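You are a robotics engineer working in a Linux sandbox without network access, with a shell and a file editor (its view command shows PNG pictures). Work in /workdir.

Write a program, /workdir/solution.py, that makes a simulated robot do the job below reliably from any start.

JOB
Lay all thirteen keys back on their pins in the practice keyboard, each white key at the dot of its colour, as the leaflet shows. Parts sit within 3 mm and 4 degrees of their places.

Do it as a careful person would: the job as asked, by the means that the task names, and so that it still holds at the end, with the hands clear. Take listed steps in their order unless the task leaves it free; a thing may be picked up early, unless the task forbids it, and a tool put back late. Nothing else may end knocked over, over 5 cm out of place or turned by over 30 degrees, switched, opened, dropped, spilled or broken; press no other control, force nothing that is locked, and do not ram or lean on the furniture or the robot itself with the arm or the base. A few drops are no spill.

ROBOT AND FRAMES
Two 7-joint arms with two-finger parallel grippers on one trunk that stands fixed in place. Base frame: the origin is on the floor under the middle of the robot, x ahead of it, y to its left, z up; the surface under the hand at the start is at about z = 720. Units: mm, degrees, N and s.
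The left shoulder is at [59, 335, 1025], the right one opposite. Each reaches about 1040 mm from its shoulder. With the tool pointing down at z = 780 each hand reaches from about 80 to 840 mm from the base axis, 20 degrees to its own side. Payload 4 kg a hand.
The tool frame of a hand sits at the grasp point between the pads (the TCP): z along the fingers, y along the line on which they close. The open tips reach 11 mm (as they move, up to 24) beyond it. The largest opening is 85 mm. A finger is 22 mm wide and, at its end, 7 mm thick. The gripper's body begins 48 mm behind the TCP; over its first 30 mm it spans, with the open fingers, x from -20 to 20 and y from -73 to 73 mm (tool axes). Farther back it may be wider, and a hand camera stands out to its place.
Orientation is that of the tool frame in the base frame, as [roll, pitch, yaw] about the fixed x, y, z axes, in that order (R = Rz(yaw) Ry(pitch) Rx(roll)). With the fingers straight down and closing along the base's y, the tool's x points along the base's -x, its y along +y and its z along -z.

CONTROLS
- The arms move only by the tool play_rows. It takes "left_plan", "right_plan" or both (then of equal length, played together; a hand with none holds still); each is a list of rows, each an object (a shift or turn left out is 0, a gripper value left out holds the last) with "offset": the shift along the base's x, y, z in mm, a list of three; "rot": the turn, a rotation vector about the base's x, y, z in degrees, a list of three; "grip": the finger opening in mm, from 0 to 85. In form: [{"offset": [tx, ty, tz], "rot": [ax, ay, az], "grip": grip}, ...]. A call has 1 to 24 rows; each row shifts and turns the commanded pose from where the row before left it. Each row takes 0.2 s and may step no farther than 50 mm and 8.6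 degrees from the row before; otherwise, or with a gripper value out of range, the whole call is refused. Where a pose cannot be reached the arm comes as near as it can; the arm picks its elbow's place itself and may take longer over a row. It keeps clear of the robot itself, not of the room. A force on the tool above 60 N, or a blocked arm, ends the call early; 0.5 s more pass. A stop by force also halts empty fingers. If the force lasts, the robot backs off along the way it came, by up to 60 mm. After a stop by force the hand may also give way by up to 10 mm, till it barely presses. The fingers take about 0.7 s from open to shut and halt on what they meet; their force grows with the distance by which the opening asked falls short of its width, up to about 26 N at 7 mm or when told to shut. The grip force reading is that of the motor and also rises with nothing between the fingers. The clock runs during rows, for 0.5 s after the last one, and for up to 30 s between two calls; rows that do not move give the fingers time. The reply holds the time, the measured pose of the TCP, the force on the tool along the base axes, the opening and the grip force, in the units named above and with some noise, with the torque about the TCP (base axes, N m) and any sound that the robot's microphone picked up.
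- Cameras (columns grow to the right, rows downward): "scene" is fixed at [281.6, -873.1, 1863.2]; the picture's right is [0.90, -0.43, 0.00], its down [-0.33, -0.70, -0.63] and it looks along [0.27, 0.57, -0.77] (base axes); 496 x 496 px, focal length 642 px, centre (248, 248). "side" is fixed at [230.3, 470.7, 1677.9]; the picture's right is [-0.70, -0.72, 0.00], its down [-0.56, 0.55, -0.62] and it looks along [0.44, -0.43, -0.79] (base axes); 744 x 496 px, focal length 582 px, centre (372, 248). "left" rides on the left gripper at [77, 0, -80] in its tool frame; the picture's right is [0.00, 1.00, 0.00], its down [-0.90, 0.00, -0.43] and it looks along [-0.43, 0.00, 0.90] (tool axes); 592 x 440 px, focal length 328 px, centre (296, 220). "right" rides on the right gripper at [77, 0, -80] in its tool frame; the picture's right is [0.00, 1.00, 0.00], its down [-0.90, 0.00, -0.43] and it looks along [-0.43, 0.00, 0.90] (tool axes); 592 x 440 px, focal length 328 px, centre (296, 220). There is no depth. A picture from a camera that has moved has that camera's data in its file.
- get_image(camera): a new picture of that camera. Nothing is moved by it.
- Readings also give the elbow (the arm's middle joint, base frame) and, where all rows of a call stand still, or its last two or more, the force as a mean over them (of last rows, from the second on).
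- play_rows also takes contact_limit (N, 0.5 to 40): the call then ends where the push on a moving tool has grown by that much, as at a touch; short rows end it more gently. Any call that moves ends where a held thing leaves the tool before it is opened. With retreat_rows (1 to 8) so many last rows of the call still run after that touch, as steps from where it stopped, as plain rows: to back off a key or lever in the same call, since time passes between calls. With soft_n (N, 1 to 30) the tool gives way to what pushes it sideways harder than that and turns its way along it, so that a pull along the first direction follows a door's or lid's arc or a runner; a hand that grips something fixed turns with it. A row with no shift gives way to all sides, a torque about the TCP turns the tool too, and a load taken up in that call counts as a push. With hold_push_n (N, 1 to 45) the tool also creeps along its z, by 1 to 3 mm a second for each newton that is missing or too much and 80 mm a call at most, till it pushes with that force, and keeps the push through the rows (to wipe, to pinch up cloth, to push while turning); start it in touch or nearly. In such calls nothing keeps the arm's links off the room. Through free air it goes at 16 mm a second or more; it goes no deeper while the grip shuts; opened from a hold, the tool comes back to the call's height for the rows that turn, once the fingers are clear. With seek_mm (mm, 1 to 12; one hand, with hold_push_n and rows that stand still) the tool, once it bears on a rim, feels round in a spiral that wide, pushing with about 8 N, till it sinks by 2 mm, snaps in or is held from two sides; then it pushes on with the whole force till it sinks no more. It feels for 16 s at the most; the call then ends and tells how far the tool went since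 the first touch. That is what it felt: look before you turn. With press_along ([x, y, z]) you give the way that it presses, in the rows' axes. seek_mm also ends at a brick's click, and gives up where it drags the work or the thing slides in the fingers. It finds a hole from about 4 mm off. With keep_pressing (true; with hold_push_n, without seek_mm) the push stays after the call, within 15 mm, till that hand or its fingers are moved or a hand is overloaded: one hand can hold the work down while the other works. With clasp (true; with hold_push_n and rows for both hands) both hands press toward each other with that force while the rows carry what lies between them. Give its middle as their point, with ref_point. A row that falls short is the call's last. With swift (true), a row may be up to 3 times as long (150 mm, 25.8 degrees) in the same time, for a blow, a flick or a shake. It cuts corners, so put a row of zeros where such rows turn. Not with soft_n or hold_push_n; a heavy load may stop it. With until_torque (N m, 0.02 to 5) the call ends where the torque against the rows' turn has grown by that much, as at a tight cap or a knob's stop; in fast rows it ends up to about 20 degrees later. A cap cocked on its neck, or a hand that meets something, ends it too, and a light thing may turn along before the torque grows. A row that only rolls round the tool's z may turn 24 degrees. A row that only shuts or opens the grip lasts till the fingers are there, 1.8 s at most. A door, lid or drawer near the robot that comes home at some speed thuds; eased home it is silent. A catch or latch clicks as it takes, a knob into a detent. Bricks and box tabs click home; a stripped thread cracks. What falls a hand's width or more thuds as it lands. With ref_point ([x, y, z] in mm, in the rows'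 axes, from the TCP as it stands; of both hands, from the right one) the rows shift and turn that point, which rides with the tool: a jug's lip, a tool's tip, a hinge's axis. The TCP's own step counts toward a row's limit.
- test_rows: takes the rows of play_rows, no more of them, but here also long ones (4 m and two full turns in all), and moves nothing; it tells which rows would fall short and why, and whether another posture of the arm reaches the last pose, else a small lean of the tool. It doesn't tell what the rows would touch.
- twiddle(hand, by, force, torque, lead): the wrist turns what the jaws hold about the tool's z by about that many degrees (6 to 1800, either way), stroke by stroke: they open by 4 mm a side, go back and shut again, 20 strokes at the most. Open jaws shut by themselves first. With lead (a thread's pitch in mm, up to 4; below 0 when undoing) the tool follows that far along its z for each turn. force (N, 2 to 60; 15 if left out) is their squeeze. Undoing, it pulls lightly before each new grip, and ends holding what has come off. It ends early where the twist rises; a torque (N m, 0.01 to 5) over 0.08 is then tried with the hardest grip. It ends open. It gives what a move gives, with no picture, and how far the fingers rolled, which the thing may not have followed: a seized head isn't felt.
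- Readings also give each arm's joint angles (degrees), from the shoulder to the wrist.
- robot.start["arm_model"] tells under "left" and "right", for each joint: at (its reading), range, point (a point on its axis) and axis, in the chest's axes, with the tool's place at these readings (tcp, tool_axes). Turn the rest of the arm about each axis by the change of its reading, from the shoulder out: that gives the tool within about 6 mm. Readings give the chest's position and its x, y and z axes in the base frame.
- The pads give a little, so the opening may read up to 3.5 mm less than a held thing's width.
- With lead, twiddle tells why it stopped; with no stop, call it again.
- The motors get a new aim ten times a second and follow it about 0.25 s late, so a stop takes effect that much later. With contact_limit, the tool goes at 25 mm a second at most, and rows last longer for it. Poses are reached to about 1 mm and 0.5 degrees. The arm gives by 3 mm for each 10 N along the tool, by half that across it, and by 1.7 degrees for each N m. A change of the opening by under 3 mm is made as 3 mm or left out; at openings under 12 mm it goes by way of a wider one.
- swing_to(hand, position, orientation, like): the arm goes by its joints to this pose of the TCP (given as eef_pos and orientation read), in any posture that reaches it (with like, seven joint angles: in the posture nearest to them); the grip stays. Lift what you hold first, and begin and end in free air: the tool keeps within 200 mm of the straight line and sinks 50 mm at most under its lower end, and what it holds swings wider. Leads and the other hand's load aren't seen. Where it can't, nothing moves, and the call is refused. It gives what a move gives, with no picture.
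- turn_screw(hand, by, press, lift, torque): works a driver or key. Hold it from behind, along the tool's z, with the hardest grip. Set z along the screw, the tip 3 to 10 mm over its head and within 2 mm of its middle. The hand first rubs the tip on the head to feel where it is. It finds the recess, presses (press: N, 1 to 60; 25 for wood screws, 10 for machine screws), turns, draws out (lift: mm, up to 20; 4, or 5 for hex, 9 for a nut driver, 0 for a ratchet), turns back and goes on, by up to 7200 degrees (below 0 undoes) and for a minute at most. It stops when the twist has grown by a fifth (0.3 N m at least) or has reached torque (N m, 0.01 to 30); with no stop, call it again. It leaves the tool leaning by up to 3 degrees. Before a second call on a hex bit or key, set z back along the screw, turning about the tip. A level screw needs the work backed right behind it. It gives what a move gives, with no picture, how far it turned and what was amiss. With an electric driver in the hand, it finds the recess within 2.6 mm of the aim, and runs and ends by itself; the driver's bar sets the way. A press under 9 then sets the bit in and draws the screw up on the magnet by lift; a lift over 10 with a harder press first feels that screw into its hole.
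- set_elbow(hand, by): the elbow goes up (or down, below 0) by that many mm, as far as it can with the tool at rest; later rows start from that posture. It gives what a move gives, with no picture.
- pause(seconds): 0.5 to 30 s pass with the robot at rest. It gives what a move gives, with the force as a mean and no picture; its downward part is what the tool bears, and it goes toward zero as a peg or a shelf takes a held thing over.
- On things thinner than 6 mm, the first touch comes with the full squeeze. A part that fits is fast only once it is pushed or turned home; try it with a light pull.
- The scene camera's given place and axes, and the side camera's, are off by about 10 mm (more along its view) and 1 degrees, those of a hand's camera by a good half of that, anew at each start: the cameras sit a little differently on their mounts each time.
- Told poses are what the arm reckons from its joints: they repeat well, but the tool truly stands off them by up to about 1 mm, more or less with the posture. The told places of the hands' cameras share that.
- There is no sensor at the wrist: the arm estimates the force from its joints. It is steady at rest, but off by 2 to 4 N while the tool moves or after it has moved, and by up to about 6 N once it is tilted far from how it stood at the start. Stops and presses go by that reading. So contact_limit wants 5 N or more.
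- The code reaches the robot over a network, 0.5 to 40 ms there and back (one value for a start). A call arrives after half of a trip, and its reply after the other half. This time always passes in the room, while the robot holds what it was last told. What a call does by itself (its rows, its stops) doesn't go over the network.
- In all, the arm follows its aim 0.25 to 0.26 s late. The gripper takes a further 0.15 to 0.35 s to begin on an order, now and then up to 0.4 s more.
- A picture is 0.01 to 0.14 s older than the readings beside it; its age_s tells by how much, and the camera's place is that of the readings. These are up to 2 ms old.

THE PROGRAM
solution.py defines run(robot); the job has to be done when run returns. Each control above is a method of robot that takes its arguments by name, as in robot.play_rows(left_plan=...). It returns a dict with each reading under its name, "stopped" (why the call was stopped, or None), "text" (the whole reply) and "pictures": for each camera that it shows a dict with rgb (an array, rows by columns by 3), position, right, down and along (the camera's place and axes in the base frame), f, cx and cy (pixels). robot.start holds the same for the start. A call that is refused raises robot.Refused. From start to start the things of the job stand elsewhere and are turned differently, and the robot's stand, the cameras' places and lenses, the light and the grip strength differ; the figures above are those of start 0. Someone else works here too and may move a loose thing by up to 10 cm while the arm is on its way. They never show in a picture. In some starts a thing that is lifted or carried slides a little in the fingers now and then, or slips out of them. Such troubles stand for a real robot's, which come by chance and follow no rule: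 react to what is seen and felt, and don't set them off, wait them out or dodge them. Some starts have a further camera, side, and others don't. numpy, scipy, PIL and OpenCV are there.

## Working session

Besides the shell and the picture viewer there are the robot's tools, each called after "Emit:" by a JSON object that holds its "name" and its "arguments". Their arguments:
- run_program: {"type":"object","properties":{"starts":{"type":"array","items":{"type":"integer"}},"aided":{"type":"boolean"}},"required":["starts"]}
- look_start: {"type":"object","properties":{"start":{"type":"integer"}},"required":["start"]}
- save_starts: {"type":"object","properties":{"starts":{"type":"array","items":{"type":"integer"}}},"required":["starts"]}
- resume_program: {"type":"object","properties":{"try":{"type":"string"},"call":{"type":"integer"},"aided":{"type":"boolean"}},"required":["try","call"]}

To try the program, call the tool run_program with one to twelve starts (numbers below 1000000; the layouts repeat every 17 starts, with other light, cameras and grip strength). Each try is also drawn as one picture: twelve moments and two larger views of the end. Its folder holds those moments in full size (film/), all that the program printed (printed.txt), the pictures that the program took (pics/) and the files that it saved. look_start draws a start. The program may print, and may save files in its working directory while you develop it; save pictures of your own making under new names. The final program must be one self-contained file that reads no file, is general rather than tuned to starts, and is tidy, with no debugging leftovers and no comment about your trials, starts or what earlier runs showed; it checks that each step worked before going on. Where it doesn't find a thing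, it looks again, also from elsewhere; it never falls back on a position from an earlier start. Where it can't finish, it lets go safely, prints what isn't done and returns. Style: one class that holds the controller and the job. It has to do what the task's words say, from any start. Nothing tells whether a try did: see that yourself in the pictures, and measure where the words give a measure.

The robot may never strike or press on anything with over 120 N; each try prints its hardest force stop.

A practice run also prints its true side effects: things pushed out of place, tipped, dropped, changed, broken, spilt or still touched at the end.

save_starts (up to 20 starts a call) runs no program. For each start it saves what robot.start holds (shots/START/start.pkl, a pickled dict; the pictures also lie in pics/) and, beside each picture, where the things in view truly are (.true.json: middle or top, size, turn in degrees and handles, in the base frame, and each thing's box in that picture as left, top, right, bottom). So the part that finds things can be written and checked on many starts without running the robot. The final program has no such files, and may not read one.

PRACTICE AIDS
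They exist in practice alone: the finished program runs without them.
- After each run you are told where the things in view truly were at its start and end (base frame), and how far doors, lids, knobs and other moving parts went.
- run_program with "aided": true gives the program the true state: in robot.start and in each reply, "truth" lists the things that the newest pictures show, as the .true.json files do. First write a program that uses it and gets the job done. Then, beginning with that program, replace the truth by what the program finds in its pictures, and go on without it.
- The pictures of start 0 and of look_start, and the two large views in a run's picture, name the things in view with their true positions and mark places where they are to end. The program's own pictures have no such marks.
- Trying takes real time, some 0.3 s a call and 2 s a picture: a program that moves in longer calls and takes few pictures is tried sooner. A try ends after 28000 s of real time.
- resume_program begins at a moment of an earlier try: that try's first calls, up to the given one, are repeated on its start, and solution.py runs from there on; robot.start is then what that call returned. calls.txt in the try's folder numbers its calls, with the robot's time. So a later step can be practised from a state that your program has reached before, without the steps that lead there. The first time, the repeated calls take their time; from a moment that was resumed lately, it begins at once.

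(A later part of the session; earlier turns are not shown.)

```bash
cd /workdir && sed -n 1,520p src/b_vision.py
```

```text
# ---------------------------------------------------------------- pictures

def camera_pose(picture):
    u, _, v = np.linalg.svd(np.array([picture[axis] for axis in ("right", "down", "along")]).T)
    matrix = np.eye(4)
    matrix[:3, :3], matrix[:3, 3] = u @ v, picture["position"]
    return matrix


def make_view(picture, camera, cover=()):
    """A picture with its camera's pose, its colour gradients, and the things that cover parts of it."""
    rgb = np.asarray(picture["rgb"], np.float32)
    smooth = cv2.GaussianBlur(rgb, (0, 0), 0.8)
    gain = 150 / (cv2.GaussianBlur(rgb.mean(2), (0, 0), 4) + 40)[..., None]
    return Record(rgb=smooth, camera=camera, cover=list(cover), f=picture["f"],
                  centre=np.array([picture["cx"], picture["cy"]]) - 0.5,
                  du=np.gradient(smooth, axis=1) * gain, dv=np.gradient(smooth, axis=0) * gain)


def project(view, points, where=np.eye(4)):
    """The pixels of points that are given in the axes of one pose, or of each of many."""
    local = carried(inverse(view.camera) @ where, points)
    return local[..., :2] / np.maximum(local[..., 2:], 1.0) * view.f + view.centre


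def to_level(view, points, z):
    """Where the lines of sight through the points meet the level z."""
    eye = view.camera[:3, 3]
    return eye + (points - eye) * (z - eye[2]) / (points[..., 2:] - eye[2])


def read(image, pixels):
    """The image's values at the pixels, an array of any shape with (column, row) last."""
    if not pixels.size:
        return np.zeros((*pixels.shape[:-1], 3))
    grid = np.asarray(pixels, np.float32).reshape(-1, pixels.shape[-2], 2)
    return cv2.remap(image, grid, None, cv2.INTER_LINEAR).reshape(*pixels.shape[:-1], -1)


def in_sight(view, points, things=()):
    """Which points lie in the picture and behind none of the things."""
    pixels = project(view, points)
    clear = np.all((pixels > 4) & (pixels < np.array(view.rgb.shape[1::-1]) - 5), axis=-1)
    for other in (*view.cover, *things):
        into = inverse(other.pose)
        eye, ends = carried(into, view.camera[:3, 3]), carried(into, points[clear])
        rays = ends - eye + 1e-6
        cuts = (other.shape.boxes[None] - eye) / rays[:, None, None]
        enter, leave = cuts.min(2).max(2), cuts.max(2).min(2)
        short = 1 - 1 / np.linalg.norm(rays, axis=1, keepdims=True)
        clear[clear] = ~np.any((enter < leave) & (enter < short) & (leave > 0), axis=1)
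    return clear


def edges_in_sight(view, item, others=()):
    """The item's edge samples that the view should show."""
    shape = item.shape
    eye = carried(inverse(item.pose), view.camera[:3, 3])
    backed = np.sum((eye - shape.points) * shape.inward, axis=1) < -3
    outside = carried(item.pose, shape.points - 0.7 * shape.inward + (0, 0, 0.3))
    return some_edges(shape, in_sight(view, outside, (item, *others)) & ~(shape.outline & backed))


def edge_pixels(view, edges, where):
    """The samples' pixels, and their inward normals in the picture."""
    pixels = project(view, edges.points, where)
    along = project(view, edges.points + np.cross(edges.inward, (0, 0, 1)), where) - pixels
    return pixels, unit(along[..., ::-1] * (1, -1))


def edge_strength(view, edges, pixels, normals):
    """The expected colour step at pixels[..., sample], in grey levels per pixel."""
    slopes = [read(slope, pixels) for slope in (view.du, view.dv)]
    if not edges.contrast.any():
        return np.linalg.norm(slopes[0] * normals[..., :1] + slopes[1] * normals[..., 1:], axis=-1) - 1.5
    across, down = (np.einsum("...ij,ij->...i", slope, edges.contrast) for slope in slopes)
    return across * normals[..., 0] + down * normals[..., 1]


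def agreement(view, edges, poses):
    """For each pose, from about 0 where the picture has no such edges to 1 where it has them all."""
    sums = [np.clip(edge_strength(view, edges, *edge_pixels(view, edges, part)) / 6, -1, 1).sum(1)
            for part in np.array_split(poses, len(poses) // 500 + 1)]
    return np.concatenate(sums) / max(len(edges.points), 1)


def best_of(views, item, poses, others=(), costs=0):
    """The item at that one of the poses, all near its own, at which its edges agree best with the views."""
    scores = sum(agreement(view, edges_in_sight(view, item, others), poses) for view in views)
    return thing(item.shape, poses[np.argmax(scores - costs)])


def level_poses(where, shift, turn, gap=1.0):
    return nudged(where, lattice(span(shift, gap), span(shift, gap), [0], [0], [0], span(turn, gap / 2)))


def match_edges(view, item, reach, others=()):
    """Seeks each edge sample across its edge, within reach pixels."""
    edges = edges_in_sight(view, item, others)
    pixels, edges.normals = edge_pixels(view, edges, item.pose)
    offsets = span(reach, 0.5)
    strength = edge_strength(view, edges, pixels + offsets[:, None, None] * edges.normals, edges.normals).T
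    peak = np.argmax(strength * np.exp(-0.5 * (offsets / reach) ** 2), axis=1).clip(2, len(offsets) - 3)
    before, top, after = (strength[np.arange(len(peak)), peak + k] for k in (-2, 0, 2))
    crest = (top > 1.5) & (top >= before) & (top >= after)
    offset = offsets[peak] + 0.5 * (after - before) / np.maximum(2 * top - before - after, 1e-6)
    edges.found = pixels + np.where(crest, offset, 0)[:, None] * edges.normals
    edges.weight = np.sqrt(np.clip(top / 10, 0, 1)) * crest
    return edges


def misses(sights, where):
    """How far, in pixels, the edges of a thing at one pose or many lie off those found in each view."""
    return np.concatenate([np.sum((project(view, edges.points, where) - edges.found) * edges.normals, axis=-1)
                           for view, edges in sights], axis=-1)


def fit(views, item, spread, others=()):
    """Fits the item's pose to the views. The spread tells how far each of its six steps may be off.

    The result has the worst view's score, and the count and share of the samples in sight.
    """
    step, stiffness = np.zeros(6), np.diag(np.asarray(spread, float) ** -2)
    for reach, softness in ((4, 1.5), (3, 1.0), (2.5, 0.6), (2.5, 0.5)):
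        now = thing(item.shape, nudged(item.pose, step))
        sights = [(view, match_edges(view, now, reach, others)) for view in views]
        weight = np.concatenate([edges.weight for _, edges in sights])
        rates = (misses(sights, nudged(item.pose, step + 0.01 * np.eye(6))) - misses(sights, now.pose)) / 0.01
        for _ in range(3):
            miss = misses(sights, nudged(item.pose, step))
            weighted = rates * (weight / 0.7) ** 2 / (1 + (miss / softness) ** 2)
            step -= np.linalg.solve(weighted @ rates.T + stiffness, weighted @ miss + stiffness @ step)
    result = thing(item.shape, nudged(item.pose, step))
    sights = [(view, edges_in_sight(view, result, others)) for view in views]
    result.count = np.mean([len(edges.points) for _, edges in sights])
    result.share = result.count / len(item.shape.points)
    result.score = min((agreement(view, edges, result.pose[None])[0] for view, edges in sights
                        if len(edges.points) >= 15), default=0.0)
    return result


ON_TABLE = (8, 8, 0.01, 0.01, 0.01, 4)


def plan_view(view, z, centre, half, gap):
    """The picture laid on the level z round a point: its colours, where they are valid, and the points."""
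    xs, ys = centre[0] + span(half, gap), centre[1] + span(half, gap)
    points = lattice(xs, ys, [z]).reshape(len(xs), len(ys), 3)
    coarse = in_sight(view, points[::4, ::4].reshape(-1, 3)).reshape(points[::4, ::4].shape[:2])
    valid = ndimage.binary_erosion(coarse).repeat(4, 0).repeat(4, 1)[:len(xs), :len(ys)]
    return read(view.rgb, project(view, points)), valid, points


def colour_at(view, item, points):
    """The middle colour at those of the item's points that are in sight, if most of them are."""
    points = carried(item.pose, points)
    clear = in_sight(view, points)
    return np.median(read(view.rgb, project(view, points[clear])), axis=0) + 1 if clear.mean() > 0.5 else None


def hue(colour):
    return bearing((2 * colour[0] - colour[1] - colour[2], 3 ** 0.5 * (colour[1] - colour[2])))


def finish_matches(view, key):
    """Whether the key's front is as black, or as white, as it should be beside its wooden lever."""
    wood, finish = colour_at(view, key, key.shape.wood), colour_at(view, key, key.shape.finish)
    if wood is None or finish is None or wood[2] > 0.93 * wood[1] or wood[1] < 0.7 * wood[0]:
        return False
    if key.shape.kind == BLACK:
        return finish.mean() < 0.5 * wood.mean()
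    return finish[2] / finish[0] > 1.12 * wood[2] / wood[0] and finish.mean() > 0.85 * wood.mean()


def dot_error(view, key):
    """By how many degrees the hue of a white key's dot differs from its kind's; endless if unseen."""
    if key.shape.kind == BLACK or key.shape.quarter:
        return 0.0
    disc = lattice(span(6, 1.5), span(6, 1.5), [0])
    dot = carried(key.pose, disc[np.linalg.norm(disc, axis=1) < 6.5] + (-119, key.shape.head_y, IVORY_TOP))
    dot = dot[in_sight(view, dot)]
    ivory = colour_at(view, key, lattice([-104, -99], key.shape.head_y + span(6, 3), [IVORY_TOP]))
    if len(dot) < 30 or ivory is None:
        return np.inf
    colour = read(view.rgb, project(view, dot)).mean(0) / ivory
    return abs(wrapped(hue(colour) - hue(DOT_COLOURS[WHITES.index(key.shape.kind)])))


def dark_spots(view, z):
    """Small dark spots, such as the keys' slots and lead weights, as points on the level z."""
    eye, along = view.camera[:3, 3], view.camera[:3, 2]
    rgb, valid, points = plan_view(view, z, to_level(view, eye + along, z), min(eye[2] - z + 60, 420), 1.0)
    light = np.log(rgb.mean(2) + 15)
    pit = cv2.GaussianBlur(cv2.morphologyEx(light, cv2.MORPH_BLACKHAT, np.ones((11, 11))), (0, 0), 2.0)
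    peaks = (pit == ndimage.maximum_filter(pit, 9)) & (pit > 0.2) & valid
    return points[peaks][np.argsort(-pit[peaks])[:250]]


def find_upright_keys(view, others=()):
    """The keys that stand on the table with both slots, and a white key's dot, in the view."""
    spots = dark_spots(view, TABLE + 23)
    buttons, guides = to_level(view, spots, TABLE + BUTTON_TOP), to_level(view, spots, TABLE + LEVER_TOP)
    lines = (guides[None] - buttons[:, None])[..., :2]
    found = []
    for kinds in ([BLACK], WHITES):
        shape = KEYS[kinds[0]]
        for i, j in np.argwhere(np.abs(np.linalg.norm(lines, axis=2) - shape.guide) < 4):
            where = pose(*buttons[i, :2], TABLE, bearing(lines[i, j]))
            if not finish_matches(view, thing(shape, where)):
                continue
            for kind in kinds:
                error = dot_error(view, thing(KEYS[kind], where))
                if error < 28:
                    key = fit([view], thing(KEYS[kind], where), ON_TABLE, others)
                    key.merit = key.score + key.share / 5 - error / 150
                    if key.score > 0.75 and key.share > 0.4:
                        found.append(key)
    return distinct(found)


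def at_depths(view, key, rises, steps):
    """Poses of the key that keep its mark on one line of sight, each with the steps about the mark."""
    mark = carried(key.pose, key.shape.mark)
    poses = []
    for rise in rises:
        pivot = key.pose.copy()
        pivot[:3, 3] = to_level(view, mark, mark[2] + rise)
        poses.append(nudged(pivot, steps) @ pose(*-key.shape.mark))
    return np.concatenate(poses)


def find_fallen_keys(view, kinds, known):
    """Rough poses of keys of these kinds in any posture, sought round dark spots that no known key explains."""
    spots = dark_spots(view, TABLE + 20)
    for key in known:
        marks = to_level(view, carried(key.pose, [key.shape.mark, (0, 0, BUTTON_TOP)]), TABLE + 20)
        spots = spots[spatial.distance.cdist(spots, marks).min(1) > 5]
    turns = nudged(np.eye(4), lattice([0], [0], [0], [0], [0], np.arange(-180, 180, 2)))
    steps = lattice(span(1.5, 1.5), span(1.5, 1.5), [0], [0], span(8, 4), span(2, 0.5))
    found = []
    for kind, quarter in product(kinds, range(4)):
        shape = SHAPES[kind, quarter]
        edges, rough = some_edges(shape, slice(None, None, 3)), []
        for spot in spots[:120]:
            poses = pose(*spot) @ turns @ pose(*-shape.mark)
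            scores = agreement(view, edges, poses)
            rough.append((scores.max(), thing(shape, poses[scores.argmax()])))
        for _, key in sorted(rough, key=lambda pair: -pair[0])[:3]:
            key = best_of([view], key, at_depths(view, key, range(-8, 57, 8), steps))
            key = fit([view], key, (4, 4, 6, 5, 4, 3))
            key.merit = key.score
            if key.score > 0.55 and key.share > 0.4 and finish_matches(view, key):
                found.append(key)
    return sorted(found, key=lambda key: -key.merit)


def locate_fallen_key(views, rough, kinds):
    """The full pose of a key seen from several places, and which of the kinds and postures fits it best."""
    steps = lattice(span(6, 3), [0], [0], span(30, 15), span(16, 2), span(1, 1))
    rough = fit(views, best_of(views, rough, at_depths(views[0], rough, span(28, 2), steps)), (4, 4, 4, 10, 3, 3))
    centre = rough.pose @ pose(z=rough.shape.height / 2)
    keys = []
    for kind, turn in product(kinds, (0, -1, 1)):
        shape = SHAPES[kind, (rough.shape.quarter + turn) % 4]
        where = centre @ pose(roll=-90 * turn) @ pose(z=-shape.height / 2)
        if where[2, 2] > 0.55:
            key = fit(views, thing(shape, where), (3, 3, 3, 8, 2, 2))
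            key.merit = key.score - min(60, *(dot_error(view, key) for view in views)) / 150
            keys.append(key)
    return max(keys, key=lambda key: key.merit, default=rough)


def coincide(key, other):
    return np.sum(spatial.distance.cdist(spine(key), spine(other)).min(1) < 8) >= 8


def distinct(keys):
    """The best of those sightings that cannot be of different keys."""
    kept = []
    for key in sorted(keys, key=lambda key: -key.merit):
        named = key.shape.kind != BLACK and key.shape.quarter == 0
        if not any(coincide(key, other) or (named and key.shape is other.shape) for other in kept):
            kept.append(key)
    return kept


def find_frame(view, around, half, gap, seated=()):
    """A rough pose of the frame from its felts, its brown wood and its keys' tops, and how well they match."""
    rgb, valid, points = plan_view(view, TABLE + 22, around, half + 200, gap)
    red, green, blue = np.moveaxis(np.log(rgb + 12), -1, 0)
    maps = [np.clip((np.minimum(green - red, green - blue + 0.2) + 0.1) / 0.25, 0, 1),
            np.clip((red - green - 0.35) / 0.4, 0, 1),
            np.clip((red - green - 0.2) / 0.2, 0, 1),
            np.clip((blue - red + 0.4) / 0.2, 0, 1)]
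    maps = [(values * valid).astype(np.float32) for values in maps]
    steps = span(200, gap)
    offsets = lattice(steps, steps, [0]).reshape(len(steps), len(steps), 3)
    free = PIN_Y[max(seated)] - 9 if seated else 96
    best = (-1, None)
    for yaw in np.arange(0, 360, 0.75 * gap):
        x, y, _ = np.moveaxis(carried(pose(yaw=-yaw), offsets), -1, 0)
        bare = (y > -96) & (y < free)
        lawn, rails = (x > -107) & (x < -44), ((x > 19) & (x < 54)) | ((x > 109) & (x < 135))
        wood = (np.abs(x) < 144) & (np.abs(y) < 110) & ((np.abs(y) > 96) | (x < -117) | (bare & ~lawn))
        tops = (y > free) & (y < 96) & (x > -114) & (x < 14)
        near = (np.abs(x) < 160) & (np.abs(y) < 126)
        masks = [2.0 * (bare & lawn), 2.0 * (bare & rails), 1.0 * wood, 1.0 * tops]
        against = [0.5 * (near & ~lawn), 0.5 * (near & ~rails), 1.0 * (near & ~wood),
                   len(seated) / 20 * (near & ~tops & ~lawn)]
        scores = sum(cv2.filter2D(values, -1, mask - other, borderType=cv2.BORDER_CONSTANT)
                     for values, mask, other in zip(maps, masks, against)) / np.sum(masks)
        peak = np.unravel_index(scores.argmax(), scores.shape)
        if scores[peak] > best[0]:
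            best = (scores[peak], pose(*points[peak][:2], TABLE, yaw))
    return best
```

```bash
cd /workdir && sed -n 1,470p src/c_job.py
```

```text
# ---------------------------------------------------------------- grasps

def hand_pose(tip, heading, lean):
    """The tool with its fingertips at tip, its camera towards heading, its fingers leaning that way."""
    return pose(*tip, heading, -lean, 180) @ pose(z=-FINGER_TIP)


@cache
def finger_skin(opening):
    """Points on the outside of both fingers and their links, in the tool's axes."""
    inner, across = opening / 2, np.linspace(-FINGER_HALF, FINGER_HALF, 9)
    sides, back = [-FINGER_HALF, FINGER_HALF], FINGER_TIP - np.arange(3, 42, 3)
    one = np.vstack([lattice(across, inner + np.array([0, 4, 8]), [FINGER_TIP]),
                     lattice(sides, inner + np.array([0, 4, 8]), back),
                     lattice(across, inner + np.array([11, 15]), [FINGER_TIP - 5]),
                     lattice(sides, inner + np.array([11, 15]), back[1:]),
                     lattice(sides, inner + np.array([19, 23]), back[6:]),
                     lattice([-18, 0, 18], np.arange(inner, 72, 5), [FINGER_TIP - 52])])
    return np.vstack([one, one * (1, -1, 1)])


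@cache
def hand_skin(opening):
    """The same for the whole hand, with its camera and the wrist."""
    ring = np.exp(2j * np.pi * np.arange(24) / 24)
    rings = [np.c_[radius * ring.real, radius * ring.imag, np.full(24, -back)]
             for back in range(96, 330, 9) for radius in [38 if back < 255 else 57]]
    return np.vstack([finger_skin(opening), lattice([-20, 20], span(60, 6), range(-96, -20, 6)), *rings,
                      lattice(range(65, 91, 5), span(24, 6), [-80]), lattice([72], span(48, 8), [-135])])


def relief(things, floor=TABLE):
    """A map of how high the things stand over the floor, a millimetre to the cell, widened for safety."""
    points = np.vstack([carried(item.pose, item.shape.tops) for item in things])
    corner = np.floor(points[:, :2].min(0)) - 5
    cells = np.round(points[:, :2] - corner).astype(int)
    heights = np.full(cells.max(0) + 6, floor, np.float32)
    np.maximum.at(heights, tuple(cells.T), points[:, 2].astype(np.float32))
    margin = np.sum(lattice(span(2, 1), span(2, 1)) ** 2, axis=1).reshape(5, 5) <= 4
    return Record(corner=corner, heights=cv2.dilate(heights, margin.astype(np.uint8)))


def lift_to_clear(points, ground):
    """How far each set of points must rise to stand above a relief (below 0: its room)."""
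    cells = np.round(points[..., :2] - ground.corner).astype(int).clip(0, np.array(ground.heights.shape) - 1)
    return np.max(ground.heights[cells[..., 0], cells[..., 1]] - points[..., 2], axis=-1)


@cache
def side_grasps(kind, quarter):
    """The ways to hold a key by its sides. Those that keep a slot in the camera's sight serve to lay it."""
    shape, grasps = SHAPES[kind, quarter], []
    for (x0, y0, z0), (x1, y1, z1) in shape.grips:
        places = np.arange(x0 + (3 if x0 == shape.front else 15), x1 - (2 if x1 == shape.tail else 13), 4)
        for x, lean, way, depth in product(places, range(0, 46, 5), (1, -1), (min(15, z1 - z0 - 2.5), 8)):
            if not shape.front < x + 45 * way < shape.tail + 15:
                continue
            tip = (x, (y0 + y1) / 2, z1 - depth + FINGER_HALF * np.sin(np.radians(lean)))
            cost = 0.08 * abs(x - 15) + 0.1 * abs(lean - 15) + 1.6 * (15 - depth) + 2 * (way < 0)
            sighted = -62 < x < shape.guide - 18 and any(12 < way * (slot - x) < 70 + lean for slot in (0, shape.guide))
            grasps.append((hand_pose(tip, 90 - 90 * way, lean), y1 - y0, cost + 3 * (not sighted), sighted))
    return Record(**dict(zip(("tools", "widths", "costs", "sighted"), map(np.array, zip(*grasps)))))


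def rolling_grasps(shape):
    """The ways to roll a fallen key: grasp, width held, roll about its length, sidestep on the way in, cost.

    A key on its side is held by the two ends of its button, so that both fingers stay above it when
    it stands again. A key on its back is tipped onto its side first.
    """
    if shape.quarter == 2:
        return [(hand_pose((x, 0, shape.height - 7), heading, 0), shape.width, roll, 0, 0.1 * x)
                for x, heading, roll in product((24, 44), (0, 180), (-42, 42))]
    side, ways = shape.quarter - 2, []
    for slant, roll, cost in ((15, 78, 0), (10, 72, 2), (15, 72, 3), (20, 72, 6), (48, 78, 6), (55, 82, 4)):
        angle = np.radians(slant)
        z = shape.height / 2 - 5 + FINGER_HALF * np.sin(angle)
        y = shape.width / 2 + min(FINGER_HALF * np.cos(angle), (shape.height - z) / np.tan(angle))
        heading, lean = (90 * side, -slant) if slant < 45 else (-90 * side, slant)
        ways.append((hand_pose((0, side * y, z), heading, lean), 18, side * roll, 4 * side, cost))
    return ways


def pressing_poses(shape):
    """Poses of the shut hand with its fingertips on top of a key's lever, and their costs."""
    ways = lattice([-26, 26, 42], span(8, 4), range(0, 46, 15), [0, 180])
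    tools = [hand_pose((x, y, shape.height + FINGER_HALF * np.sin(np.radians(lean))), heading, lean)
             for x, y, lean, heading in ways]
    return np.array(tools), np.abs(ways) @ (0.1, 1, 0.2, 0)


def rolled(key, angle):
    """The key's pose after a roll about the middle of its lever."""
    return key.pose @ pose(z=key.shape.height / 2, roll=angle) @ pose(z=-key.shape.height / 2)


# ---------------------------------------------------------------- the job

class KeyboardJob:
    """Moves the arms, keeps track of the frame and the keys, and lays the keys one by one."""

    CARRY = PIN_TOP + 22             # a carried key's underside above the table
    HOVER = PIN_TOP + 8              # the same, right over its pins
    FULL_REACH = 724                 # from the shoulder to the wrist
    TOUCH, TUG = 8, 6                # N: the push that ends a lowering, the pull that ends a lift

    def __init__(self, robot):
        self.robot = robot
        self.reading = robot.start
        self.arms = {hand: self.read_arm(hand) for hand in HANDS}
        self.frame = None            # the frame's pose
        self.row = None              # axes along the row in which the frame and the keys lie
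        self.border = None           # lines round the part of the table that they first took up
        self.seated = ()             # places whose keys sit on their pins
        self.loose = []              # the other keys, as last seen
        self.origin = None           # where the key in hand was taken from
        self.trail = None            # where the key that was last handled should be
        self.lost = 0                # how many keys a whole survey did not find
        self.failures = 0            # since the last key was seated
        self.chance = np.random.default_rng(0)
        self.drops = {}

    # ------------------------------------------------------------ the arms

    def read_arm(self, hand):
        start = self.robot.start
        model = start["arm_model"][hand]
        joints = np.array(model["point"])
        shoulder = np.array([*joints[0, :2], joints[1, 2]])
        tool = self.measured(hand)
        return Record(shoulder=shoulder @ np.array(start["chest axes"]) + start["chest position"],
                      upper=np.linalg.norm(joints[3] - joints[1]), fore=np.linalg.norm(joints[5] - joints[3]),
                      wrist=np.linalg.norm(model["tcp"] - joints[5]), sense=np.sign(model["axis"][0][2]),
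                      mount=inverse(tool) @ camera_pose(start["pictures"][hand]), mount_error=None,
                      aim=tool, parked=False, held=None)

    def measured(self, hand):
        roll, pitch, yaw = self.reading[f"{hand}_orientation"]
        return pose(*self.reading[f"{hand}_eef_pos"], yaw, pitch, roll)

    def opening(self, hand):
        return self.reading[f"{hand}_gripper_width"]

    def wrist_offset(self, hand, tools):
        """From the shoulder to the wrist, for one pose of the tool or many."""
        arm = self.arms[hand]
        return tools[..., :3, 3] - arm.wrist * tools[..., :3, 2] - arm.shoulder

    def twist(self, hand, tools):
        """How far the hand's camera side is turned away from the arm's own direction."""
        return wrapped(bearing(tools[..., :2, 0].T) - bearing(self.wrist_offset(hand, tools).T))

    def strain(self, hand, tools):
        """A cost for poses near the end of the arm's reach or of its wrist's turn; endless beyond."""
        reach = np.linalg.norm(self.wrist_offset(hand, tools), axis=-1)
        twist = np.abs(self.twist(hand, tools))
        cost = 0.25 * np.maximum(reach - 690, 0) + 0.05 * np.maximum(340 - reach, 0) + 0.1 * np.maximum(twist - 140, 0)
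        return np.where((reach < self.FULL_REACH) & (reach > 290) & (twist < 176), cost, np.inf)

    def posture(self, hand, tool):
        """The joint angles that reach the pose with the elbow up."""
        arm, offset = self.arms[hand], self.wrist_offset(hand, tool)
        reach = min(np.linalg.norm(offset), self.FULL_REACH)
        inner = np.arccos((arm.upper ** 2 + reach ** 2 - arm.fore ** 2) / (2 * arm.upper * reach))
        bend = np.degrees(np.arccos((reach ** 2 - arm.upper ** 2 - arm.fore ** 2) / (2 * arm.upper * arm.fore)))
        swing, lift = bearing(offset), np.degrees(np.arccos(unit(offset)[2]) - inner)
        rest = (inverse(pose(yaw=swing, pitch=lift + bend)) @ tool @ pose(yaw=180))[:3, :3]
        roll, flex, spin = Rotation.from_matrix(rest).as_euler("ZYZ", degrees=True)
        if abs(roll) > 90:
            roll, flex, spin = wrapped(roll + 180), -flex, wrapped(spin + 180)
        return [float(angle) for angle in
                (arm.sense * swing, lift, 0, bend, -arm.sense * roll, flex, -arm.sense * spin)]

    def path(self, hand, start, goal, pace):
        """Poses one row apart. The wrist goes straight and turns the way that its joint allows."""
        arm = self.arms[hand]
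        wrists = self.wrist_offset(hand, np.array([start, goal]))
        turn = (self.twist(hand, goal) - self.twist(hand, start) + wrapped(bearing(wrists[1]) - bearing(wrists[0])))
        tilt = step_between(start, pose(yaw=-turn) @ goal) * (0, 0, 0, 1, 1, 1)
        angle = abs(turn) + np.linalg.norm(tilt)
        if np.linalg.norm(step_between(start, goal)[3:]) < 10:
            turn, tilt = 0, step_between(start, goal) * (0, 0, 0, 1, 1, 1)
            angle = np.linalg.norm(tilt)
        lever = arm.wrist * np.radians(np.linalg.norm(tilt) + abs(turn) * np.linalg.norm(start[:2, 2]))
        length = np.linalg.norm(goal[:3, 3] - start[:3, 3]) + (lever if angle > 10 else 0)
        count = int(max(length / pace, angle / 7)) + 1
        poses = []
        for share in np.arange(1, count + 1) / count:
            tool = pose(yaw=share * turn) @ nudged(start, share * tilt)
            tool[:3, 3] = arm.shoulder + wrists[0] + share * (wrists[1] - wrists[0]) + arm.wrist * tool[:3, 2]
            poses.append(at_height(tool, start[2, 3] + share * (goal[2, 3] - start[2, 3])))
        return poses

    @staticmethod
    def rows(poses):
        return [{"offset": (after[:3, 3] - before[:3, 3]).tolist(),
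                 "rot": Rotation.from_matrix(after[:3, :3] @ before[:3, :3].T).as_rotvec(degrees=True).tolist()}
                for before, after in zip(poses, poses[1:])]

    def move(self, hand, *goals, pace=40, grip=None, feel=0):
        """Goes through the goals, and tells whether it got to the last. With feel, a force of that size stops it."""
        arm = self.arms[hand]
        arm.parked = False
        poses = [arm.aim]
        for goal in goals:
            poses += self.path(hand, poses[-1], goal, 5 if feel else pace)
        poses += poses[-1:] * 2
        rows = self.rows(poses)
        if grip is not None:
            rows[0]["grip"] = float(grip)
        limit = {"contact_limit": feel} if feel else {}
        for first in range(0, len(rows), 24):
            self.reading = self.robot.play_rows(**{f"{hand}_plan": rows[first:first + 24]}, **limit)
            arm.aim = poses[min(first + 24, len(rows))]
            miss = step_between(arm.aim, self.measured(hand))
            if self.reading["stopped"] or np.linalg.norm(miss[:3]) > 6 or np.linalg.norm(miss[3:]) > 3:
                arm.aim = self.measured(hand)
                return False
            arm.aim = nudged(arm.aim, 0.25 * miss)
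        return True

    def stroke(self, hand, goal):
        """Goes to the goal while pressing lightly down on what the fingertips touch."""
        arm = self.arms[hand]
        rows = self.rows([arm.aim, *self.path(hand, arm.aim, goal, 4)])
        self.reading = self.robot.play_rows(**{f"{hand}_plan": [{}] * 4 + rows[:20]},
                                            hold_push_n=self.TOUCH, press_along=[0, 0, -1])
        arm.aim = self.measured(hand)
        return not self.reading["stopped"]

    def grip(self, hand, opening):
        self.reading = self.robot.play_rows(**{f"{hand}_plan": [{"grip": float(opening)}, {}, {}]})

    def swing(self, hand, tool):
        """Takes the arm to the pose by its joints, with the elbow up."""
        angles = Rotation.from_matrix(tool[:3, :3]).as_euler("xyz", degrees=True)
        try:
            self.reading = self.robot.swing_to(hand=hand, position=tool[:3, 3].tolist(),
                                               orientation=angles.tolist(), like=self.posture(hand, tool))
        except self.robot.Refused:
            return False
        self.arms[hand].aim = self.measured(hand)
        return not self.reading["stopped"]

    def nearer(self, hand, tool, reach=695):
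        """The pose, drawn back towards the shoulder as far as the arm needs."""
        offset, tool = self.wrist_offset(hand, tool), tool.copy()
        room = np.sqrt(max(reach ** 2 - offset[2] ** 2, 1))
        tool[:2, 3] -= unit(offset[:2]) * max(np.linalg.norm(offset[:2]) - room, 0)
        return tool

    def cramped(self, hand):
        """Whether the elbow or the wrist has wandered far from the posture for this pose."""
        angles = self.reading[f"{hand}_joint angles"]
        return abs(angles[2]) > 55 or abs(angles[4]) > 120

    def travel(self, hand, goal, grip=None):
        """Takes the empty hand up, over everything on the table, and down to the goal."""
        self.park(HANDS[1 - HANDS.index(hand)])
        arm = self.arms[hand]
        safe = TABLE + PIN_TOP + 70
        for _ in range(2):
            rise, sink = (at_height(tool, max(tool[2, 3], safe)) for tool in (arm.aim, goal))
            if self.move(hand, self.nearer(hand, rise, self.FULL_REACH), sink, goal, grip=grip) and not self.cramped(hand):
                return True
            self.move(hand, self.nearer(hand, at_height(arm.aim, max(arm.aim[2, 3], safe + 60)), 650))
            self.swing(hand, self.nearer(hand, at_height(goal, max(goal[2, 3], safe + 60)), 650))
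        return self.move(hand, goal, grip=grip)

    def park(self, hand):
        """Takes a hand out of the way, to its own side."""
        arm = self.arms[hand]
        if arm.parked:
            return
        side = np.sign(arm.shoulder[1])
        home = hand_pose((400, 440 * side, TABLE + 260), 15 * side, 10)
        up = self.nearer(hand, at_height(arm.aim, max(arm.aim[2, 3], TABLE + 200)), self.FULL_REACH)
        if abs(self.twist(hand, arm.aim)) > 90 or not self.move(hand, up, home) or self.cramped(hand):
            self.move(hand, up)
            self.swing(hand, home)
        arm.parked = True

    # ------------------------------------------------------------ looking

    def look(self, hand):
        arm = self.arms[hand]
        picture = self.robot.get_image(camera=hand)["pictures"][hand]
        told = camera_pose(picture)
        tool = told @ inverse(arm.mount)
        known = arm.mount_error is not None
        view = make_view(picture, nudged(told, arm.mount_error) if known else told,
                         [thing(gripper_shape(self.opening(hand), 1.5 if known else 8), tool)])
        view.told, view.tool = told, tool
        return view

    def view_of(self, hand, point, height, lean=25, turn=0):
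        """Looks at a point of the table with open jaws from that height, leaning as near to lean as the arm can."""
        arm = self.arms[hand]
        heading = bearing(point[:2] - arm.shoulder[:2]) + turn
        for slant in sorted(range(0, 46, 5), key=lambda slant: abs(slant - lean)) + [40]:
            tool = hand_pose((0, 0, 0), heading, slant)
            camera = tool @ arm.mount
            tool[:3, 3] += (*point[:2], TABLE) + camera[:3, 2] * height / camera[2, 2] - camera[:3, 3]
            if 320 < np.linalg.norm(self.wrist_offset(hand, tool)) < 695:
                break
        self.travel(hand, self.nearer(hand, tool), grip=85)
        return self.look(hand)

    def hands_for(self, point):
        """The hands that can work at the frame, the nearest to the point first."""
        def distance(hand, to):
            return np.linalg.norm(to[:2] - self.arms[hand].shoulder[:2])

        frame = point if self.frame is None else self.frame[:3, 3]
        nearest = min(HANDS, key=lambda hand: distance(hand, frame))
        able = [hand for hand in HANDS if hand == nearest or distance(hand, frame) < 850]
        return sorted(able, key=lambda hand: distance(hand, point))

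    def effort(self, hand, key, *tools):
        """A cost for working at a key with that hand in all these poses, or in each of many sets of them."""
        return sum(self.strain(hand, tool) for tool in tools) + 40 * (hand not in self.hands_for(middle(key)))

    def keyboard(self):
        return thing(frame_shape(self.seated), self.frame)

    def over_frame(self, point):
        return np.all(np.abs(carried(inverse(self.frame), point)[:2]) < (144, 110))

    def others(self, key):
        return [other for other in self.loose if other is not key]

    def around(self, key):
        return [self.keyboard(), *self.others(key)]

    def frame_in(self, view, guess, shift, spread=ON_TABLE, others=()):
        """The frame's pose in the view, sought within shift of the guess, or None."""
        frame = thing(frame_shape(self.seated), guess)
        frame = best_of([view], frame, level_poses(guess, shift, shift / 3, max(1.0, shift / 8)), others)
        frame = fit([view], frame, spread, others)
        return frame.pose if frame.score > 0.6 and frame.count >= 25 else None

    def locate_frame(self, hand, near):
        """Looks for the frame from above the place given, wherever in the picture it may lie."""
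        known = self.arms[hand].mount_error is not None
        for _ in range(2):
            view = self.view_of(hand, near, 380)
            score, rough = find_frame(view, near, 260, 4, self.seated)
            for turn in (0, 180):
                found = self.frame_in(view, rough @ pose(yaw=turn), 12, ON_TABLE if known else (8, 8, 8, 1, 1, 4))
                if found is not None:
                    self.frame = at_height(levelled(found), TABLE)
                    return True
            if score < 0.15 or np.linalg.norm(rough[:2, 3] - near[:2]) < 40:
                break
            near = rough[:3, 3]
        return False

    def seek_frame(self):
        """Finds the frame where it last was, else from the hints of all cameras, else by a sweep round the robot."""
        if self.frame is not None and self.locate_frame(self.hands_for(self.frame[:3, 3])[0], self.frame[:3, 3]):
            return True
        self.frame, hints = None, []
        for hand in HANDS:
            self.park(hand)
        for name in self.robot.start["pictures"]:
            if name not in HANDS:
                picture = self.robot.get_image(camera=name)["pictures"][name]
                hints.append(find_frame(make_view(picture, camera_pose(picture)), (450, 0), 750, 8, self.seated))
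        places = [where[:3, 3] for score, where in sorted(hints, key=lambda hint: -hint[0]) if score > 0.2]
        places += [carried(pose(yaw=angle), (680, 0, 0)) for angle in (0, -25, 25, -50, 50)]
        return any(self.locate_frame(self.hands_for(place)[0], place)
                   for place in places if 350 < np.linalg.norm(place[:2]) < 950)

    def calibrate(self, hand):
        """Works out how the hand's camera truly sits on its mount, from five views of the frame."""
        shape, first, sights = frame_shape(self.seated), self.frame, []
        values = np.zeros(9)                 # six steps of the camera, then the frame's shift and turn

        def frame_at(values):
            return thing(shape, first @ pose(*values[6:8], 0, values[8]))

        def errors(values):
            for view, _ in sights:
                view.camera = nudged(view.told, values[:6])
            weight = np.concatenate([edges.weight for _, edges in sights])
            return np.r_[values / (6, 6, 6, 0.7, 0.7, 0.7, 20, 20, 5), misses(sights, frame_at(values).pose) * weight]

        for height, lean, turn in ((290, 25, 0), (235, 25, 35), (215, 45, 0), (235, 25, -35), (235, 5, 0)):
            view = self.view_of(hand, first[:3, 3], height, lean, turn)
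            view.camera = nudged(view.told, values[:6])
            steps = lattice(span(12, 2), span(12, 2), span(9, 3), [0], [0], span(1.5, 0.75))
            seen = best_of([view], frame_at(values), nudged(frame_at(values).pose, steps))
            seen = fit([view], seen, (4, 4, 4, 1, 1, 2))
            if seen.score > 0.6:
                sights.append((view, match_edges(view, seen, 2.5)))
                values = optimize.least_squares(errors, values, loss="soft_l1", f_scale=0.5).x
        if len(sights) < 4:
            return False
        for reach in (3, 2.5, 2):
            errors(values)
            sights = [(view, match_edges(view, frame_at(values), reach)) for view, _ in sights]
            values = optimize.least_squares(errors, values, loss="cauchy", f_scale=0.5).x
        errors(values)
        if min(agreement(view, edges, frame_at(values).pose[None])[0] for view, edges in sights) < 0.55:
            return False
        self.arms[hand].mount_error, self.frame = values[:6], frame_at(values).pose
        return True

    def ready(self, hand):
        """Sees to it that the hand's camera is calibrated."""
        for _ in range(3):
            if self.arms[hand].mount_error is not None or self.calibrate(hand):
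                return True
            self.locate_frame(hand, self.frame[:3, 3])
        return False

    def open_places(self):
        return [place for place in range(len(NOTES)) if place not in self.seated]

    def missing(self):
        """The kinds of the keys that are neither seated nor known to lie loose, once for each key."""
        kinds = [KINDS[place] for place in self.open_places()]
        for key in sorted(self.loose, key=lambda key: key.shape.quarter):
            alike = [kind for kind in kinds if (kind == BLACK) == (key.shape.kind == BLACK)]
            if alike:
                kinds.remove(key.shape.kind if key.shape.kind in alike else alike[0])
        return kinds

    def note_keys(self, view):
        """Strikes out the loose keys that are no longer where the view should show them, and enters new ones."""
        for key in self.loose:
            seen = fit([view], key, (1.5, 1.5, 0.5, 0.5, 0.3, 1), self.around(key))
            if seen.share > 0.5 and seen.score < 0.65:
                self.loose = self.others(key)
        done = [KINDS[place] for place in self.seated if KINDS[place] != BLACK]
        for key in find_upright_keys(view, [self.keyboard()]):
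            if not self.over_frame(middle(key)) and key.shape.kind not in done:
                self.loose = distinct([*self.loose, key])

    def note_fallen_keys(self, hand, view):
        """Looks closely, from three sides, at whatever in the view may be a missing key."""
        known = [thing(KEYS[KINDS[place]], self.frame @ seat(place)) for place in self.seated]
        kinds = {kind == BLACK: kind for kind in self.missing()}.values()
        tried = []
        for rough in find_fallen_keys(view, kinds, known + self.loose):
            black = rough.shape.kind == BLACK
            wanted = {kind for kind in self.missing() if (kind == BLACK) == black}
            if not wanted or len(tried) == 3 or any(coincide(rough, other) for other in tried):
                continue
            tried.append(rough)
            outward = unit(middle(rough) - self.arms[hand].shoulder) * (1, 1, 0)
            views = [view] + [self.view_of(hand, middle(rough) + side * rough.pose[:3, 1] - 45 * outward, 290)
                              for side in (70, -70)]
            key = locate_fallen_key(views, rough, sorted(wanted))
            if key.merit > 0.65 and not any(coincide(key, other) for other in known + self.loose):
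                self.enter(key)

    def enter(self, key):
        """Enters a key that was found after a fall, as seated if it has fallen onto its pins."""
        for place in self.open_places():
            if self.is_home(key, place):
                self.seated = tuple(sorted({*self.seated, place}))
                return
        if key.shape.quarter == 0 and lies_flat(key):
            key.pose = at_height(levelled(key.pose), TABLE)
        self.loose.append(key)

    def search_at(self, point, fallen=True):
```

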